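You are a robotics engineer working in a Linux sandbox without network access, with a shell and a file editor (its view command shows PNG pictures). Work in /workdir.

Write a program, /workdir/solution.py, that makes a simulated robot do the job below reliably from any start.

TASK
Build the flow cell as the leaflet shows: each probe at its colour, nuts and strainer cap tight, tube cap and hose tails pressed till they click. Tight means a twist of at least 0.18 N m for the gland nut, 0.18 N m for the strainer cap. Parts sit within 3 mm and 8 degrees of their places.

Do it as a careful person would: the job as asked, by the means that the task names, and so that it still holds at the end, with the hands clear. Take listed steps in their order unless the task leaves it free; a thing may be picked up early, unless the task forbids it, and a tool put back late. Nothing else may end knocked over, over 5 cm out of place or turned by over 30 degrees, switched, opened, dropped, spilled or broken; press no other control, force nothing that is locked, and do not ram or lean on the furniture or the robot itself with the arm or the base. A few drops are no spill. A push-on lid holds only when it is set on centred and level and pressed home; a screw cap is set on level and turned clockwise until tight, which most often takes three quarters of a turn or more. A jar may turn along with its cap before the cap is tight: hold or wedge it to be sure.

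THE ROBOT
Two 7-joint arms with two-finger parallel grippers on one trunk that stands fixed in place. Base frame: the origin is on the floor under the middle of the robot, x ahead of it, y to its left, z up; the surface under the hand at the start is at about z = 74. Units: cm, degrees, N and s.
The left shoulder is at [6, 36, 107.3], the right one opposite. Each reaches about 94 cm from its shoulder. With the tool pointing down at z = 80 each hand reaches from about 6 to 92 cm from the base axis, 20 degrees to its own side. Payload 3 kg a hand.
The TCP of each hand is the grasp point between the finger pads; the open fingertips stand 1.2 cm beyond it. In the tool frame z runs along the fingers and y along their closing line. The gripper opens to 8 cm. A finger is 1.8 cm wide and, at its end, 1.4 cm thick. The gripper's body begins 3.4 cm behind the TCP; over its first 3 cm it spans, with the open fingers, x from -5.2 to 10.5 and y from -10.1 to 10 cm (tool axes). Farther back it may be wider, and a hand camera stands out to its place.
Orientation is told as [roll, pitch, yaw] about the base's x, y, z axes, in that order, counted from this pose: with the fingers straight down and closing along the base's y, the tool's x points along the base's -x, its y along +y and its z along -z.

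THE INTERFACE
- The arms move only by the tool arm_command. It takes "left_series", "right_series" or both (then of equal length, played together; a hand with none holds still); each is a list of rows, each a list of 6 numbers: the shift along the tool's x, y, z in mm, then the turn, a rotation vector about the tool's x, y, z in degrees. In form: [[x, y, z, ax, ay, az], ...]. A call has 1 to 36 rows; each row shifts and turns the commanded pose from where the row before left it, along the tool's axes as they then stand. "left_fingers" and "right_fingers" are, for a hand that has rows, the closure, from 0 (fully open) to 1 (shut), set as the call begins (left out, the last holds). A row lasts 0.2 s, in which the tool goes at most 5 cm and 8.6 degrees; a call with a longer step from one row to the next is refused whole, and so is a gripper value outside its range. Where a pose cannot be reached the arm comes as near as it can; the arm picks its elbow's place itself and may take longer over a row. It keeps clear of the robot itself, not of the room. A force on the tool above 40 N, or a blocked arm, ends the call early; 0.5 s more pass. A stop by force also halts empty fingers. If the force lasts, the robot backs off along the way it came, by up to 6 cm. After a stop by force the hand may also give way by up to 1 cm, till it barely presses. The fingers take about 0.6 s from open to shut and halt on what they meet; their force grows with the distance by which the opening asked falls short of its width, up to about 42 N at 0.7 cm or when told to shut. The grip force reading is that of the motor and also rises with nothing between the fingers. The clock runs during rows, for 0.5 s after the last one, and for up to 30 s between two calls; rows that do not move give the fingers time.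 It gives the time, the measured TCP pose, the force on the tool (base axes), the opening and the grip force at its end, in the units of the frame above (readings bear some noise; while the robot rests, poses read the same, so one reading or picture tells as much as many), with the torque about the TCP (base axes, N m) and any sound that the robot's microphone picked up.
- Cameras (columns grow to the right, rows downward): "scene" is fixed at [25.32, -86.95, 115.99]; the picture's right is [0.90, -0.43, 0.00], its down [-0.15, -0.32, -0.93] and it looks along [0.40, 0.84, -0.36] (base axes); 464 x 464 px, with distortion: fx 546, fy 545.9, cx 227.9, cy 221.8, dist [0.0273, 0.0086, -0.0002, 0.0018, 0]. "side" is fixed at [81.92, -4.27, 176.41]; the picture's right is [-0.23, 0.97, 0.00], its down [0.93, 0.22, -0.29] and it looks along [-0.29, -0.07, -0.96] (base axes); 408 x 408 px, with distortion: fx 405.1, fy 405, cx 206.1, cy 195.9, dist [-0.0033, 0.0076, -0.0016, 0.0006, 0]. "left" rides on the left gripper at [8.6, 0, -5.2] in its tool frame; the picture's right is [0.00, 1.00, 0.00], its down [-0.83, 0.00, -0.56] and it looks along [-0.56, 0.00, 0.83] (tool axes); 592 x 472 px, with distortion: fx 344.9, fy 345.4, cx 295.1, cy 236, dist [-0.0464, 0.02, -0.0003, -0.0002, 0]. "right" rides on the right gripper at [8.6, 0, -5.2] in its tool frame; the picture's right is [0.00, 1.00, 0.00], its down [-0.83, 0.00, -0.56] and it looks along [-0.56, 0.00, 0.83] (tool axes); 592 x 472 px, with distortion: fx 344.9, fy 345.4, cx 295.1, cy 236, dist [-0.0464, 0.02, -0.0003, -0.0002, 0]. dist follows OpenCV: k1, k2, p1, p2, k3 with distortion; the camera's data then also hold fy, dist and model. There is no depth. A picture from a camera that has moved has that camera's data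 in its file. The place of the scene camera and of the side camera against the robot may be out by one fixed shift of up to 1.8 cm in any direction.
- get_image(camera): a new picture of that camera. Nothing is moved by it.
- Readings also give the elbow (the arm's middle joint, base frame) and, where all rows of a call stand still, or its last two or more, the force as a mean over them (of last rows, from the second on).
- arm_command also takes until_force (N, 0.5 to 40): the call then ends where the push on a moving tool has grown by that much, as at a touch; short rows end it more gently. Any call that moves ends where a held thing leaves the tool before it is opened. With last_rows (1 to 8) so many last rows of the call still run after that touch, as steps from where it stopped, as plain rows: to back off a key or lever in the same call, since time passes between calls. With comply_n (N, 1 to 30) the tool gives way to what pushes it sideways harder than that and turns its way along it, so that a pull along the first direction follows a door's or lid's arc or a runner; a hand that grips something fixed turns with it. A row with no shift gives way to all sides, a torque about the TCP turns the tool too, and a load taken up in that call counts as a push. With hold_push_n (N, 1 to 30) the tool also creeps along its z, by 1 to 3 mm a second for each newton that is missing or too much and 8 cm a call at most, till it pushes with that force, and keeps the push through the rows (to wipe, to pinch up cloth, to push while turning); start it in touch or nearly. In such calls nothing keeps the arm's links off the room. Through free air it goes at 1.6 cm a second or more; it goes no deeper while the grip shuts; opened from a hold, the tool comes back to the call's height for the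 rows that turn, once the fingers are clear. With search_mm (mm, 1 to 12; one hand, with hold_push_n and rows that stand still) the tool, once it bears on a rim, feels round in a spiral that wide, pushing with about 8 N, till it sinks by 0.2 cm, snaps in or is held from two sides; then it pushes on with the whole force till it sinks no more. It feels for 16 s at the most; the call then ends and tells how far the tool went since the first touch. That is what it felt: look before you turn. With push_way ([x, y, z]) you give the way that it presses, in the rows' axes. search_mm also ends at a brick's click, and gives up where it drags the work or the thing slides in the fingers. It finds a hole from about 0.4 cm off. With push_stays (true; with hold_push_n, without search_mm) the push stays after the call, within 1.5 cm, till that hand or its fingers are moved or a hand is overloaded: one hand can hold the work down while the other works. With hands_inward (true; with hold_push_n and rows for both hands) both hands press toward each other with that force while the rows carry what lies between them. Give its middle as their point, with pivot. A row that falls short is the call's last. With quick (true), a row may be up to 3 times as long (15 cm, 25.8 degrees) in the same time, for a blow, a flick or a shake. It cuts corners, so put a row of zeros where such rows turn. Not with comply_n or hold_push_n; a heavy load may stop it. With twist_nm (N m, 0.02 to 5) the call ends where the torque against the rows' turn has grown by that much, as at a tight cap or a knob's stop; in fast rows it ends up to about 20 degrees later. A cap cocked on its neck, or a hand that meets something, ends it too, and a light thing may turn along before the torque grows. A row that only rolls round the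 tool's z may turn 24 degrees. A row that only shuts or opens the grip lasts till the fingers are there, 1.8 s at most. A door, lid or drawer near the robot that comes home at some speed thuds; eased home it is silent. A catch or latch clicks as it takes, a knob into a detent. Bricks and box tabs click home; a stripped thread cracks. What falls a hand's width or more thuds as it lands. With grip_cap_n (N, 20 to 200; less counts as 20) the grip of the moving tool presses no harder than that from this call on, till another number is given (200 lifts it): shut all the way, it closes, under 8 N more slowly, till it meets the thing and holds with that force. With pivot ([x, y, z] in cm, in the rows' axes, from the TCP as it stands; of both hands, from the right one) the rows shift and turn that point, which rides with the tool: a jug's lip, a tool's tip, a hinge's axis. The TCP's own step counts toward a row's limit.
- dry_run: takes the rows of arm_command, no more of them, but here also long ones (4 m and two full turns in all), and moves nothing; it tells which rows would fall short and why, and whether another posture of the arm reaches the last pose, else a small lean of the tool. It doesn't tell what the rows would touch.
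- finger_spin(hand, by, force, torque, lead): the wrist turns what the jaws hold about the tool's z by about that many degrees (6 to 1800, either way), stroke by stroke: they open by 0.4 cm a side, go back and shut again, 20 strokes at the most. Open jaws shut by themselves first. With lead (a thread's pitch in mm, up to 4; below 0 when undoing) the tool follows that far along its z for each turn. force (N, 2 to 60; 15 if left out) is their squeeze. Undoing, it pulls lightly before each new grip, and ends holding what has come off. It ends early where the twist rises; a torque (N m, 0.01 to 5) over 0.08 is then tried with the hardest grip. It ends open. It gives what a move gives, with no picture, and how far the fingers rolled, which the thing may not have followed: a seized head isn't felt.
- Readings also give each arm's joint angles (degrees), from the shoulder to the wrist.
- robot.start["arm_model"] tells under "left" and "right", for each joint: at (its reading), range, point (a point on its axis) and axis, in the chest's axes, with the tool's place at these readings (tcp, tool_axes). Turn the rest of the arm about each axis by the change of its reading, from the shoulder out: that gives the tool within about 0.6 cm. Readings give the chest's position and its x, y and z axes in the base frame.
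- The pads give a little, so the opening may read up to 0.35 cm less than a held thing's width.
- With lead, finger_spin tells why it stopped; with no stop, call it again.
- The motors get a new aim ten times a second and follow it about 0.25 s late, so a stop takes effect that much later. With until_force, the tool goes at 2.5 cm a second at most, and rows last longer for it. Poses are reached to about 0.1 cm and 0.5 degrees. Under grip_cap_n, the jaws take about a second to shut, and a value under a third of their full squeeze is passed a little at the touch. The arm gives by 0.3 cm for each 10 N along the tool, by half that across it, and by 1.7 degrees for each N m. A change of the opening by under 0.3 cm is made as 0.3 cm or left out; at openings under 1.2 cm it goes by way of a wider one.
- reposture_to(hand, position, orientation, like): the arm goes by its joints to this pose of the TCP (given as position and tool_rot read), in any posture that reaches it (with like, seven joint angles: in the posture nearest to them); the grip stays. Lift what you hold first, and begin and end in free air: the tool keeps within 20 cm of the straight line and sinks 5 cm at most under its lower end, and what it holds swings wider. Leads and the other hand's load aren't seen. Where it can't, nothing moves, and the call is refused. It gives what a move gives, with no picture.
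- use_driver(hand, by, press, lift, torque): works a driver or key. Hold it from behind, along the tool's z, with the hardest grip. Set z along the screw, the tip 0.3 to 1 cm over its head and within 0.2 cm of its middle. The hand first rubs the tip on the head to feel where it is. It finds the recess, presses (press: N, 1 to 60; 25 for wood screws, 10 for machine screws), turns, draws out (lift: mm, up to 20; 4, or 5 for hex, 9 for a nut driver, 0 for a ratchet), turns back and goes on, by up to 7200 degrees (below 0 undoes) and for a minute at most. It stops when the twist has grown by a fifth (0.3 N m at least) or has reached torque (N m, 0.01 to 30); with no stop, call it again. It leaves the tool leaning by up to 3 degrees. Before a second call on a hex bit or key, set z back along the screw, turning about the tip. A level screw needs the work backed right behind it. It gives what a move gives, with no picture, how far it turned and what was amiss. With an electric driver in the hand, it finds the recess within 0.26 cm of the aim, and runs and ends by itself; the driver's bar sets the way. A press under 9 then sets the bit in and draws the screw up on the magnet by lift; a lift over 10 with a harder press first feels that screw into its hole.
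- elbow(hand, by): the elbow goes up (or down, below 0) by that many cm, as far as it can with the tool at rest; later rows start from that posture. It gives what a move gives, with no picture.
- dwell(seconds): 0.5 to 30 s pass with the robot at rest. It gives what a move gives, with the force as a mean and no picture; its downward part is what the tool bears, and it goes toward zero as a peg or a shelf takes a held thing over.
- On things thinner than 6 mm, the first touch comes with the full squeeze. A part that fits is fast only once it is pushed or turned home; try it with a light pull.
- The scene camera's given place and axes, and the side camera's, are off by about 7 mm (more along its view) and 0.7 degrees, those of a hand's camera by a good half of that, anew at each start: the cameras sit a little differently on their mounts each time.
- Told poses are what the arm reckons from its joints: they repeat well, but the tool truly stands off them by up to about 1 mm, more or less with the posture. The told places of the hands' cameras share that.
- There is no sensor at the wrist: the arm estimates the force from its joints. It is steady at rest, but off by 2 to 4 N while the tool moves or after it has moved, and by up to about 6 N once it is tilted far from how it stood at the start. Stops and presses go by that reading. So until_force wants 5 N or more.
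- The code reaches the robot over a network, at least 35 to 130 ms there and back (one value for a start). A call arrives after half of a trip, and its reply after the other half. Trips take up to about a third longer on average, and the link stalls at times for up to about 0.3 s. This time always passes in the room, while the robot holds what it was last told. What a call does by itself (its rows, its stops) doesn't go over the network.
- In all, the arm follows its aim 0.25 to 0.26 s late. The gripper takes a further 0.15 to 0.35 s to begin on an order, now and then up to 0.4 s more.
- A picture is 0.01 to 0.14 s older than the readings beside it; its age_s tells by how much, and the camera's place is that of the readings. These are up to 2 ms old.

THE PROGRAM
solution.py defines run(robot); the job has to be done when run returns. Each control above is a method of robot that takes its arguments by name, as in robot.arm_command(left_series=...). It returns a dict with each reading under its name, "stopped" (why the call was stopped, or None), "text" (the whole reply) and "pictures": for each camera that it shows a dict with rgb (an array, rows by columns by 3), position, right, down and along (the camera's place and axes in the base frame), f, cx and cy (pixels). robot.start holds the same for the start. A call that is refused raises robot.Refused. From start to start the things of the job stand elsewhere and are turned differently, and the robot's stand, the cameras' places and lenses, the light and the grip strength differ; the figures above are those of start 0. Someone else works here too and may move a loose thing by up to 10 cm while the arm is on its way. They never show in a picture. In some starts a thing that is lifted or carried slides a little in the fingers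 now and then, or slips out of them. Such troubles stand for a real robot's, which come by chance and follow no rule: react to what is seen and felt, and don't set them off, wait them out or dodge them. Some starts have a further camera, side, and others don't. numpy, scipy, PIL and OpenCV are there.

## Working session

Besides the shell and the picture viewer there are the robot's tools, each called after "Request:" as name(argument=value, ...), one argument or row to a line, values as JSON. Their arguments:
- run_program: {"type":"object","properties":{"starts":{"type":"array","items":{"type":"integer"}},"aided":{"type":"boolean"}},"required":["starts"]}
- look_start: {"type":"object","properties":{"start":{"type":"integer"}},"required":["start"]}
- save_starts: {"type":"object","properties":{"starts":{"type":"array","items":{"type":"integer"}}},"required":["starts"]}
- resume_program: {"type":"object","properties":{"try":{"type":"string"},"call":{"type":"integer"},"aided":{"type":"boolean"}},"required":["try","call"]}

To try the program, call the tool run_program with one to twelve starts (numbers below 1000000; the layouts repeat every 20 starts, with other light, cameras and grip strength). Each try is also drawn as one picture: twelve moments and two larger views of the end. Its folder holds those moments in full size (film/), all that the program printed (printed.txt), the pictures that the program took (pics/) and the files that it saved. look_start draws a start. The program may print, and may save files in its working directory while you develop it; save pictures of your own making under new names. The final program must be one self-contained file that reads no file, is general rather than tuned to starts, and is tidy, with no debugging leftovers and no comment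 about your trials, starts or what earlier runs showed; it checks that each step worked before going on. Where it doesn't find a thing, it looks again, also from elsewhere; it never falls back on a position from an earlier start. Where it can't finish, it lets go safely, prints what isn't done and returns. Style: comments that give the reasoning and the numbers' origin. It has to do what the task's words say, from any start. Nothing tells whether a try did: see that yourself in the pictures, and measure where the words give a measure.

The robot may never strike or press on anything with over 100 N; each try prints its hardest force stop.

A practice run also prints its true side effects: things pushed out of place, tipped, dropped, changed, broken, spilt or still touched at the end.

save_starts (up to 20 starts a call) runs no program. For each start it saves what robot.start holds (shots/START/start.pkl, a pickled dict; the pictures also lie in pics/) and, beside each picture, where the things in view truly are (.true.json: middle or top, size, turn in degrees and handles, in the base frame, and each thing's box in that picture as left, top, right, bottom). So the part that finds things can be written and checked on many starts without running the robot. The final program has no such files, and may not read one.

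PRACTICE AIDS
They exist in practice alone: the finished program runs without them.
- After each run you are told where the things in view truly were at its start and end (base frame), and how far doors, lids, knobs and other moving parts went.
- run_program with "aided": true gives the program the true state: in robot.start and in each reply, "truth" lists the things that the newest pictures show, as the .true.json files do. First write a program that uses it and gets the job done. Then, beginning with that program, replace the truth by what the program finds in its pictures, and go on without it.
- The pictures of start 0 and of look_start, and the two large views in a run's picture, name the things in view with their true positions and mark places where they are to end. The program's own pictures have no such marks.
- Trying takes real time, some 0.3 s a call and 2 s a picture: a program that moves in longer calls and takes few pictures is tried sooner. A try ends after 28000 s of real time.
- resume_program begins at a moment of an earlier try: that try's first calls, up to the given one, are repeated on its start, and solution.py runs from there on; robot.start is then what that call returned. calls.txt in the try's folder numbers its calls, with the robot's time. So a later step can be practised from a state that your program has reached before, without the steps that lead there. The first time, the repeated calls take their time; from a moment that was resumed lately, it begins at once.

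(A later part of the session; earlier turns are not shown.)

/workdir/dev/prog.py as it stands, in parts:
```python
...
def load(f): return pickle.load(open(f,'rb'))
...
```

```bash
cd /workdir && cut -c1-200 runs/006_start2/printed.txt | head -90; cat /tmp/t5.txt /tmp/t9.txt
```

```text
calib left [57.74 -5.45  2.99  0.27  0.4   0.96  0.   -0.   -0.01]
at seal0       t22 [-0.07  0.    0.03] [-0.1, 0.2, 0.1] F [1.0, -0.9, 0.1] T [0.31, 0.01, -0.05] gap 3.14 0.0  
  grip         t24 [-0.08 -0.04  0.03] [-0.1, 0.2, 0.1] F [1.2, -0.7, 0.0] T [0.16, 0.03, -0.11] gap 1.66 17.3  
  lifted       t25 [ 0.   -0.02 15.62] [-0.1, 0.3, 0.1] F [0.3, 0.6, -0.3] T [-0.03, 0.1, -0.07] gap 1.66 17.5  
hover seal0    t29 [-0.   -0.02  1.5 ] [0.1, 0.0, 0.1] F [0.0, -0.1, 0.0] T [-0.01, 0.05, 0.08] gap 1.66 16.8  
  down         t32 [ 0.01 -0.04 -0.01] [0.1, 0.0, 0.1] F [-0.1, 0.1, 1.4] T [0.12, 0.1, 0.06] gap 1.66 17.7 stopped in row 6 (left hand): the force on the tool changed by as much as was asked; the com
  search       t37 [-0.22 -0.12 -0.68] [0.1, 0.0, 0.1] F [0.5, -0.9, 2.1] T [0.17, 0.0, -0.08] gap 1.66 17.5 stopped in row 3 (left hand): it sank and bears again, or is held from two sides; the comma
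  truth [('probe seal', [63.5, -7.5, 79.9], 0)]
  press        t44 [ 0.03 -0.01  0.93] [0.1, -0.1, 0.1] F [0.4, -0.6, 1.6] T [0.14, 0.08, 0.04] gap 0.0 0.1 stopped in row 13 (left hand): the force on the tool changed by as much as was asked; the co
   resync [-0.07  0.07 -0.1 ]
at seal1       t51 [ 0.01 -0.02  0.36] [-0.4, 0.0, 0.0] F [-3.8, 0.2, 11.1] T [-0.27, 0.09, -0.11] gap 3.1 0.0  
  grip         t52 [ 0.09 -0.33  0.35] [-0.4, -0.2, -0.3] F [-2.5, -7.0, 11.3] T [-0.21, 0.09, 0.0] gap 1.63 17.4  
  lifted       t54 [ 0.05 -0.03 16.06] [0.0, -0.1, -0.2] F [1.0, -1.1, -0.1] T [0.13, 0.1, -0.03] gap 1.63 16.8  
hover seal1    t58 [ 0.05 -0.04  1.44] [0.0, -0.2, -0.2] F [1.0, -0.7, 0.4] T [0.16, -0.08, 0.06] gap 1.63 17.0  
  down         t61 [ 0.07 -0.07 -0.34] [0.0, -0.1, -0.2] F [1.1, -0.5, 0.8] T [0.11, 0.15, -0.03] gap 1.63 17.2 stopped in row 6 (left hand): the force on the tool changed by as much as was asked; the
  truth [('probe seal', [57.5, -6.5, 79.9], 0)]
  press        t68 [-0.03  0.07  0.94] [0.2, 0.2, 0.1] F [1.0, -1.2, 1.2] T [0.16, 0.12, -0.1] gap 0.0 3.3 stopped in row 12 (left hand): the force on the tool changed by as much as was asked; the com
   resync [-0.02  0.05 -0.14]
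at seal2       t74 [-0.03  0.08  0.09] [-0.2, -0.2, 0.0] F [1.8, -0.6, 1.4] T [0.21, 0.1, -0.09] gap 3.1 0.0  
  grip         t76 [-0.03  0.08  0.09] [-0.2, -0.2, 0.0] F [1.8, -0.7, 1.4] T [0.2, 0.1, -0.09] gap 1.66 17.5  
  lifted       t78 [-0.07 -0.01 15.73] [-0.2, -0.2, 0.0] F [-0.3, -1.0, -0.8] T [0.18, 0.06, -0.29] gap 1.66 17.2  
hover seal2    t81 [-0.06  0.05  1.44] [0.4, 0.0, -0.2] F [1.1, 0.3, 1.1] T [0.07, 0.16, -0.09] gap 1.66 17.3  
  down         t84 [-0.04 -0.04 -0.52] [0.3, 0.0, -0.3] F [1.3, -2.5, 3.1] T [0.08, 0.24, 0.02] gap 1.66 17.2  
  truth [('probe seal', [51.6, -5.5, 79.9], 0)]
  press        t90 [-0.04 -0.    0.94] [0.4, 0.3, -0.2] F [0.9, 0.6, 1.4] T [0.0, 0.08, -0.04] gap 0.0 0.1 stopped in row 12 (left hand): the force on the tool changed by as much as was asked; the com
   resync [-0.11  0.1   0.01]
at acidity     t96 [0.04 0.   0.03] [0.1, -0.1, -0.1] F [1.6, -0.8, 1.8] T [0.13, 0.21, 0.14] gap 2.91 0.0  
  grip         t97 [ 0.04  0.02 -0.07] [0.2, -0.1, -0.1] F [1.5, -0.8, 1.9] T [0.24, 0.28, 0.09] gap 1.5 35.9  
  lifted       t99 [-0.03 -0.02 10.44] [0.1, 0.0, 0.0] F [0.0, -1.8, -0.7] T [0.25, -0.03, -0.13] gap 1.5 36.1  
hover acidity  t102 [ 0.15 -0.05  1.54] [-0.3, -0.4, 0.1] F [-0.1, -1.4, 0.5] T [0.14, -0.07, -0.14] gap 1.5 35.7  
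  down         t110 [ 0.15 -0.09 -3.94] [-0.3, -0.3, 0.1] F [0.5, 0.3, 0.8] T [0.05, 0.11, -0.09] gap 1.5 35.9 stopped in row 33 (left hand): the force on the tool changed by as much as was asked; the
  press        t113 [ 0.15 -0.09 -3.94] [-0.2, -0.3, 0.1] F [0.4, 0.3, 1.2] T [-0.01, 0.02, -0.09] gap 1.5 35.9 stopped in row 9 (left hand): the force on the tool changed by as much as was asked; the
  truth [('probe seal', [63.5, -7.5, 79.9], 0), ('acidity probe', [63.6, -7.5, 81.0], 0)]
at oxygen      t119 [-0.03  0.02  0.02] [-0.1, 0.0, 0.1] F [0.2, -1.3, 0.7] T [0.15, 0.13, -0.06] gap 2.91 0.0  
  grip         t121 [-0.03  0.03  0.03] [-0.1, 0.0, 0.1] F [0.3, -1.1, 0.8] T [0.16, 0.13, -0.06] gap 1.5 35.9  
  lifted       t122 [-0.06  0.04 10.53] [-0.1, 0.0, 0.1] F [1.0, -0.7, -0.4] T [0.17, 0.06, -0.15] gap 1.5 35.6  
hover oxygen   t125 [ 0.03 -0.    1.49] [-0.1, 0.0, 0.1] F [0.9, 0.6, 0.4] T [0.0, 0.15, -0.09] gap 1.5 35.7  
  down         t133 [ 0.04 -0.05 -3.89] [0.1, 0.2, 0.1] F [0.8, -0.3, 1.3] T [0.22, 0.21, -0.03] gap 1.5 36.0 stopped in row 32 (left hand): the force on the tool changed by as much as was asked; the 
  press        t136 [ 0.05 -0.06 -3.89] [0.2, 0.2, 0.1] F [0.8, 0.3, 1.4] T [0.05, 0.25, 0.05] gap 1.5 35.6 stopped in row 9 (left hand): the force on the tool changed by as much as was asked; the com
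  truth [('probe seal', [57.5, -6.5, 79.9], 0), ('oxygen probe', [57.6, -6.5, 80.9], 0)]
at conductivity t143 [-0.09  0.09 -0.05] [0.0, 0.1, 0.0] F [1.0, -0.2, 1.3] T [0.17, 0.22, -0.07] gap 2.91 0.0  
  grip         t144 [-0.08  0.1  -0.06] [0.1, 0.1, 0.0] F [1.0, 0.2, 1.3] T [0.16, 0.18, -0.1] gap 1.5 35.5  
  lifted       t146 [-0.13  0.09 10.44] [0.0, 0.1, 0.0] F [1.0, -1.2, -1.2] T [0.06, 0.14, -0.01] gap 1.5 36.2  
hover conductivity t150 [-0.15  0.09  1.43] [-0.1, 0.0, 0.0] F [0.5, -1.5, -1.3] T [0.18, -0.02, 0.04] gap 1.5 35.7  
  down         t158 [-0.15  0.05 -3.99] [-0.2, 0.0, 0.0] F [0.7, -1.6, 0.9] T [0.16, 0.2, 0.06] gap 1.5 36.1 stopped in row 32 (left hand): the force on the tool changed by as much as was asked; the c
  press        t160 [-0.15  0.05 -3.99] [-0.2, 0.1, 0.0] F [0.2, -1.3, 1.6] T [0.11, 0.22, 0.05] gap 1.5 35.8 stopped in row 9 (left hand): the force on the tool changed by as much as was asked; the c
  truth [('probe seal', [51.7, -5.6, 79.9], 0), ('conductivity probe', [51.7, -5.5, 81.0], 0)]
   resync [ 0.02 -0.06  0.11]
at nut0        t169 [ 0.02  0.15 -0.01] [0.1, -0.1, -0.1] F [-0.6, -1.9, -0.4] T [0.23, -0.03, 0.08] gap 4.61 0.1  
  grip         t171 [0.02 0.16 0.01] [0.1, -0.1, -0.1] F [-0.6, -2.1, -0.3] T [0.26, -0.02, 0.08] gap 3.04 36.3  
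  lifted       t173 [-0.05  0.06 14.39] [0.1, -0.1, -0.1] F [-0.2, -1.7, 0.0] T [0.16, 0.01, -0.17] gap 3.04 35.9  
hover nut0     t176 [0.02 0.1  1.48] [0.2, -0.1, -0.1] F [0.7, -0.2, 0.4] T [0.02, 0.09, -0.09] gap 3.04 36.4  
  down         t185 [-0.02 -0.14 -5.77] [-0.1, -0.2, -0.2] F [1.8, -3.0, 0.9] T [-0.09, 0.27, -0.07] gap 3.04 36.2 stopped in row 35 (left hand): the force on the tool changed by as much as was asked;
  spin         t229 [ 0.02 -0.12 -6.06] [0.2, 0.5, 179.5] F [0.9, -1.2, -0.4] T [0.17, 0.09, -0.07] gap 4.77 0.1  {'fingers rolled': 720.0, 'strokes': 5}
  spin         t267 [-0.11 -0.22 -6.17] [0.6, 0.1, -131.1] F [0.1, -1.4, 0.0] T [0.14, 0.02, -0.03] gap 4.77 0.1 the twist at the wrist rose to the torque asked for {'fingers rolled': 356.0, 'strokes'
  truth [('probe seal', [63.5, -7.5, 79.9], 0), ('acidity probe', [63.5, -7.5, 80.9], 0), ('gland nut', [63.5, -7.5, 80.2], 0)]
   resync [-0.12  0.02  0.  ]
at nut1        t275 [ 0.05 -0.03  0.02] [0.2, 0.1, -39.7] F [0.5, -1.3, 0.9] T [0.15, 0.18, -0.08] gap 4.58 0.1  
  grip         t276 [ 0.04 -0.02  0.01] [0.2, 0.1, -39.7] F [0.8, -0.8, 0.6] T [0.1, 0.08, -0.1] gap 3.04 35.5  
  lifted       t278 [-0.06  0.01 14.41] [0.1, 0.1, -39.7] F [0.5, -0.9, 0.3] T [0.17, 0.18, -0.14] gap 3.04 36.4  
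hover nut1     t283 [-0.16 -0.06  1.55] [0.0, -0.2, -0.4] F [0.4, -0.4, 0.0] T [0.02, 0.21, -0.15] gap 3.04 36.2  
  down         t289 [-0.06 -0.1  -2.7 ] [-0.1, -0.4, -0.4] F [0.7, -0.6, 1.4] T [0.28, 0.12, -0.12] gap 3.04 35.8 stopped in row 20 (left hand): the force on the tool changed by as much as was asked; 
  spin         t313 [-0.19 -0.   -3.03] [0.0, 0.0, -80.2] F [0.5, -0.9, 2.1] T [0.0, 0.05, 0.1] gap 1.41 19.0 the grip shut on nothing {'fingers rolled': 260.0, 'strokes': 2}
  spin         t353 [-0.09 -0.13 -3.05] [0.0, 0.0, 99.8] F [0.1, -0.8, 0.8] T [0.05, 0.02, -0.03] gap 2.3 0.0  {'fingers rolled': 720.0, 'strokes': 5}
  truth [('probe seal', [57.5, -6.6, 79.9], 0), ('oxygen probe', [57.5, -6.6, 80.9], 0), ('gland nut', [57.6, -6.5, 80.6], 0)]
   resync [ -3.37 -17.76  -1.42]
at nut2        t359 [ -3.3  -17.46   8.79] [0.3, -0.5, 76.7] F [-0.2, -0.9, 1.2] T [0.08, 0.04, 0.03] gap 4.61 0.0  
  grip         t361 [ -3.3  -17.47   8.78] [0.3, -0.5, 77.2] F [0.0, -0.9, 1.9] T [0.14, 0.08, -0.09] gap 0.0 27.7  
  lifted       t363 [ -3.28 -17.26  21.87] [0.2, -0.3, 77.3] F [-0.1, -0.6, 1.0] T [-0.02, -0.11, 0.04] gap 0.0 27.8  
hover nut2     t365 [7.08 5.01 9.04] [0.2, -0.3, 77.6] F [-0.5, -0.7, 1.3] T [0.11, -0.04, -0.07] gap 0.0 27.4  
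  down         t374 [7.04 5.05 1.14] [0.2, -0.3, 77.6] F [1.1, -1.4, 1.8] T [0.08, 0.1, -0.1] gap 0.0 27.4  
  search       t386 [ 7.03  5.15 -6.91] [0.2, -0.3, 77.6] F [1.0, -0.8, 1.2] T [0.11, 0.13, 0.13] gap 0.0 28.3  
  turn         t388 [ 7.03  5.15 -6.91] [0.2, -0.3, 77.6] F [1.1, -0.8, 1.2] T [0.12, 0.13, 0.13] gap 0.0 28.0  
   resync [0.02 0.1  0.1 ]
  turn         t392 [ 7.05  5.24 -6.83] [0.2, -0.3, 77.1] F [1.0, -0.5, 0.8] T [0.05, 0.09, 0.05] gap 0.0 26.1  
  turn         t397 [ 7.05  5.24 -6.83] [0.2, -0.3, 77.1] F [1.0, -0.5, 0.8] T [0.04, 0.09, 0.06] gap 0.0 26.8  
  turn         t401 [ 7.05  5.24 -6.83] [0.2, -0.3, 77.1] F [1.0, -0.5, 0.8] T [0.04, 0.09, 0.06] gap 0.0 28.0  
  turn         t406 [ 7.05  5.24 -6.83] [0.2, -0.3, 77.1] F [1.1, -0.4, 0.8] T [0.03, 0.1, 0.06] gap 0.0 27.7  
  truth []
calib right [57.84 -5.54  2.98  0.42  0.14 -0.01 -0.   -0.01 -0.01]
at screen      t434 [-0.05 -0.03  0.05] [0.2, -0.1, 39.7] F [-0.2, -1.9, 0.0] T [0.32, 0.04, -0.02] gap 3.14 0.2  
  grip         t436 [-0.05 -0.03  0.04] [0.2, -0.1, 39.7] F [-0.3, -2.0, 0.0] T [0.33, 0.04, -0.03] gap 1.73 17.5  
  lifted       t437 [-0.14 -0.07 11.92] [0.2, 0.0, 39.7] F [-0.2, -2.2, 0.4] T [0.33, 0.01, -0.1] gap 1.73 17.3  
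hover screen   t440 [ 0.03 -0.05  1.53] [-0.1, -0.1, -0.3] F [-0.8, -1.6, 0.7] T [0.22, -0.18, 0.0] gap 1.73 17.4  
  down         t448 [ 0.02 -0.02 -3.76] [-0.1, -0.1, -0.2] F [-1.1, -0.6, 2.6] T [0.12, -0.05, 0.09] gap 1.73 17.5 stopped in row 30 (right hand): the force on the tool changed by as much as was asked
  truth [('strainer screen', [69.4, -8.5, 78.5], 0)]
at cap         t456 [-0.03 -0.04 -0.06] [0.2, 0.1, -0.1] F [-1.3, -0.5, 2.1] T [0.14, -0.02, -0.06] gap 4.83 0.1  
  grip         t457 [-0.04 -0.05 -0.05] [0.2, 0.1, -0.1] F [-1.1, -0.5, 2.0] T [0.14, -0.02, -0.07] gap 3.26 35.3  
  lifted       t459 [-0.02 -0.02 13.76] [0.2, 0.2, -0.1] F [-2.0, -0.5, 0.3] T [0.11, -0.19, -0.07] gap 3.26 36.2  
hover cap      t462 [-0.01 -0.02  1.5 ] [0.2, 0.1, -0.1] F [0.0, -0.4, 1.1] T [0.09, -0.02, -0.19] gap 3.26 35.8  cat: /tmp/t9.txt: No such file or directory
```

```bash
cd /workdir && cat /tmp/t5.txt | cut -c1-200; cat /tmp/t9.txt; python3 - <<'E'
import pickle,numpy as np
cal=pickle.load(open('dev/cal.pkl','rb'))
for h in('left','right'):
    z=np.array([cal[s,h][1][3] for s in range(20,40)]); print(h,z.mean().round(3),z.std().round(3))
d=np.array([cal[s,'left'][1][:4]-cal[s,'right'][1][:4] for s in range(20,40)]); print(d.mean(0),d.std(0))
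E
grep -h -B1 -A3 "would fall short" runs/*/printed.txt | cut -c1-420 | head -30
```

```text
20 | 8s B 0.4 1 0.59 T 0.69 [[6.7, -0.1]] L [78.1 -5.  -0.8] 0.88 | 8s B 0.7 -0 0.83 T 0.70 [[6.5, -0.1]] L [78.4 -5.2 -1.1] 0.77
21 | 7s B 0.3 1 0.81 T 0.83 [[6.6, -0.1]] L [80.  13.3 -8.3] 0.92 | 8s B 0.4 0 0.81 T 0.65 [[6.7, -0.1]] L [80.1 13.2 -8.5] 0.89
22 | 7s B 0.5 -0 0.71 T 0.78 [[6.7, 0.1]] L [78.4 -1.5  0.8] 0.94 | 7s B 0.6 -1 0.71 T 0.75 [[6.7, -0.0]] L [78.5 -1.4  0.9] 0.88
23 | 7s B 0.7 0 0.86 T 0.70 [[6.6, 0.1]] L [ 86.8 -12.1 -10.4] 0.95 | 7s B 0.7 -0 0.53 T 0.70 [[6.7, -0.0]] L [ 86.8 -11.9 -10.6] 0.94
24 | 7s B 0.5 0 0.88 T 0.75 [[6.5, 0.1]] L [ 85.5 -15.8  14.1] 0.96 | 8s B 0.5 0 0.63 T 0.79 [[6.6, 0.1]] L [ 85.4 -15.8  14.1] 0.94
25 | 7s B 0.3 0 0.88 T 0.83 [[6.5, -0.0]] L [79.7  6.  -9.8] 0.92 | 8s B 0.6 0 0.82 T 0.80 [[6.7, -0.1]] L [79.5  6.  -9.8] 0.92
26 | 7s B 0.9 0 0.89 T 0.69 [[6.6, 0.0]] L [81.5  2.8 -4.4] 0.92 | 8s B 1.0 1 0.53 T 0.63 [[6.7, -0.2]] L [81.3  3.  -4.2] 0.91
27 | 7s B 0.4 1 0.82 T 0.73 [[6.5, 0.1]] L [79.7  5.8  2.4] 0.80 | 8s B 0.1 0 0.62 T 0.68 [[6.5, 0.1]] L [79.7  5.5  1.6] 0.92
28 | 7s B 1.0 -0 0.45 T 0.77 [[6.6, -0.0]] L [82.6 -7.1 -2. ] 0.93 | 8s B 0.5 -0 0.49 T 0.82 [[6.7, -0.1]] L [82.7 -7.1 -2.1] 0.93
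29 | 7s B 0.6 -0 0.88 T 0.72 [[6.7, -0.1]] L [83.1 10.7 12.4] 0.94 | 8s B 0.4 -0 0.75 T 0.72 [[6.8, -0.2]] L [83.2 10.7 12.2] 0.90
30 | 7s B 0.3 0 0.75 T 0.73 [[6.8, -0.1]] L [79.3  1.9  0.4] 0.93 | 9s B 0.2 1 0.76 T 0.71 [[6.6, -0.1]] L [79.7  1.9  0.3] 0.93
31 | 9s B 0.4 -0 0.81 T 0.76 [[6.5, -0.1]] L [ 82.5 -11.8   6.6] 0.95 | 8s B 0.3 -0 0.84 T 0.74 [[6.5, -0.0]] L [ 82.5 -12.1   6.2] 0.85
32 | 7s B 0.0 -0 0.83 T 0.59 [[6.7, 0.1]] L [ 83.6 -10.2  -1.8] 0.92 | 8s B 0.3 0 0.74 T 0.85 [[6.6, -0.0]] L [ 83.6 -10.1  -1.6] 0.92
33 | 7s B 0.9 0 0.82 T 0.72 [[6.6, -0.1]] L [84.  16.6  3.6] 0.96 | 8s B 0.9 0 0.70 T 0.60 [[6.5, -0.1]] L [84.3 16.7  3.6] 0.91
34 | 7s B 0.4 -0 0.56 T 0.67 [[6.5, 0.0]] L [ 79.2 -11.6  -1.5] 0.90 | 7s B 0.2 0 0.64 T 0.78 [[6.5, -0.0]] L [ 79.2 -11.7  -1.6] 0.88
35 | 7s B 0.3 -1 0.73 T 0.76 [[6.5, -0.2]] L [88.1  3.4 -6.8] 0.93 | 8s B 0.1 -0 0.61 T 0.71 [[6.6, -0.1]] L [88.2  3.4 -6.9] 0.92
36 | 7s B 0.3 -0 0.73 T 0.70 [[6.6, 0.0]] L [82.7  5.1  2.1] 0.78 | 8s B 0.5 -1 0.81 T 0.81 [[6.7, -0.0]] L [82.7  5.   1.8] 0.94
37 | 7s B 0.4 -0 0.82 T 0.76 [[6.5, 0.1]] L [ 77.4 -12.1   2.4] 0.95 | 8s B 0.6 -0 0.71 T 0.77 [[6.6, 0.0]] L [ 77.4 -12.1   2.2] 0.85
38 | 8s B 0.9 1 0.76 T 0.67 [[6.5, 0.1]] L [ 88.1 -11.2   0.8] 0.96 | 8s B 0.2 0 0.72 T 0.71 [[6.6, 0.1]] L [ 88.1 -11.3   0.7] 0.93
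39 | 7s B 0.5 0 0.56 T 0.72 [[6.6, 0.0]] L [80.  12.9 -9.3] 0.90 | 8s B 0.6 -0 0.90 T 0.79 [[6.5, 0.0]] L [80.1 12.9 -9.4] 0.93
20 11s 5s +hose tail L [ 59.3 -36.8  75.6] 0.80 worst 0.28 n=16 minshare (np.float64(0.64), 'blue probe')
21 10s 8s +hose tail L [ 54.6 -25.6  75.6] 0.72 worst 0.19 n=16 minshare (np.float64(0.58), 'sight tube')
22 11s 5s +hose tail L [ 52.8 -42.9  75.4] 0.75 worst 0.18 n=16 minshare (np.float64(0.61), 'sight tube')
23 10s 4s +hose tail L [ 65.8 -36.2  75.4] 0.76 worst 0.16 n=16 minshare (np.float64(0.61), 'screen')
24 9s 4s +hose tail L [ 56.1 -40.4  75.3] 0.71 worst 0.18 n=16 minshare (np.float64(0.67), 'blue probe')
25 9s 6s +hose tail L [ 53.4 -35.6  75.2] 0.61 worst 0.17 n=16 minshare (np.float64(0.61), 'hose tail')
26 10s 5s +hose tail L [ 51.8 -31.3  74.9] 0.73 worst 0.24 n=16 minshare (np.float64(0.65), 'sight tube')
27 10s 11s +hose tail U [ 56.7 -23.2  76.8] 0.81 worst 0.29 n=16 minshare (np.float64(0.56), 'sight tube')
28 9s 12s +hose tail L [ 55.7 -33.1  75.5] 0.76 worst 0.15 n=16 minshare (np.float64(0.54), 'sight tube')
29 8s 8s +hose tail L [ 55.5 -24.2  75.5] 0.77 worst 0.23 n=16 minshare (np.float64(0.64), 'sight tube')
30 9s 7s +hose tail L [ 55.4 -18.1  75.5] 0.82 worst 0.22 n=16 minshare (np.float64(0.65), 'red probe')
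31 10s 24s +hose tail L [ 54.2 -38.8  75.3] 0.80 worst 0.23 n=16 minshare (np.float64(0.56), 'sight tube')
32 9s 15s +hose tail L [ 55.5 -38.4  75.4] 0.75 worst 0.32 n=16 minshare (np.float64(0.57), 'sight tube')
33 7s 6s +hose tail L [ 57.6 -14.6  75.6] 0.85 worst 0.26 n=16 minshare (np.float64(0.64), 'red probe')
34 9s 29s +hose tail L [ 51.3 -37.7  75.5] 0.71 worst 0.24 n=16 minshare (np.float64(0.58), 'sight tube')
35 8s 6s +hose tail L [ 52.8 -31.5  74.9] 0.73 worst 0.25 n=16 minshare (np.float64(0.65), 'sight tube')
36 10s 8s +hose tail L [ 53.3 -29.3  75.3] 0.67 worst 0.16 n=16 minshare (np.float64(0.6), 'sight tube')
37 10s 20s +hose tail L [ 50.4 -41.1  75.1] 0.72 worst 0.14 n=16 minshare (np.float64(0.56), 'sight tube')
38 9s 4s +hose tail L [ 57.6 -38.1  75.6] 0.82 worst 0.21 n=16 minshare (np.float64(0.66), 'blue probe')
39 9s 8s OFF probe seal 94/90 [ 0.04 -0.02  0.35] +hose tail L [ 54.4 -31.5  75.5] 0.70 worst 0.36 n=16 minshare (np.float64(0.56), 'seal')
left -0.074 0.057
right -0.018 0.042
[-0.01119823  0.00556899  0.10397172 -0.05599084] [0.06725503 0.07358243 0.18981795 0.07470918]
chest axes: [[1.0, 0.0, 0.0], [0.0, 1.0, 0.0], [0.0, 0.0, 1.0]]
left hand would fall short: row 1 (row 1: the arm is stretched; short by 18.2 cm and 0.0 degrees; no clear posture reaches the last pose from here) ['stopped', 'text', 'left hand would fall short', 'pictures']
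left hand would fall short: row 2 (row 2: joint 7 at its end (1 is at the shoulder); short by 0.0 cm and 77.0 degrees; another posture of the arm reaches the last pose)
every row is in reach
left hand would fall short: row 1 (row 1: the arm would meet the other arm; short by 14.4 cm and 0.0 degrees; no clear posture reaches the last pose from here; it does with the tool turned by [-22.0, -20.0, 0.0] degrees about the base axes)
taken ['stopped', 'text', 'taken', 'pictures']
```

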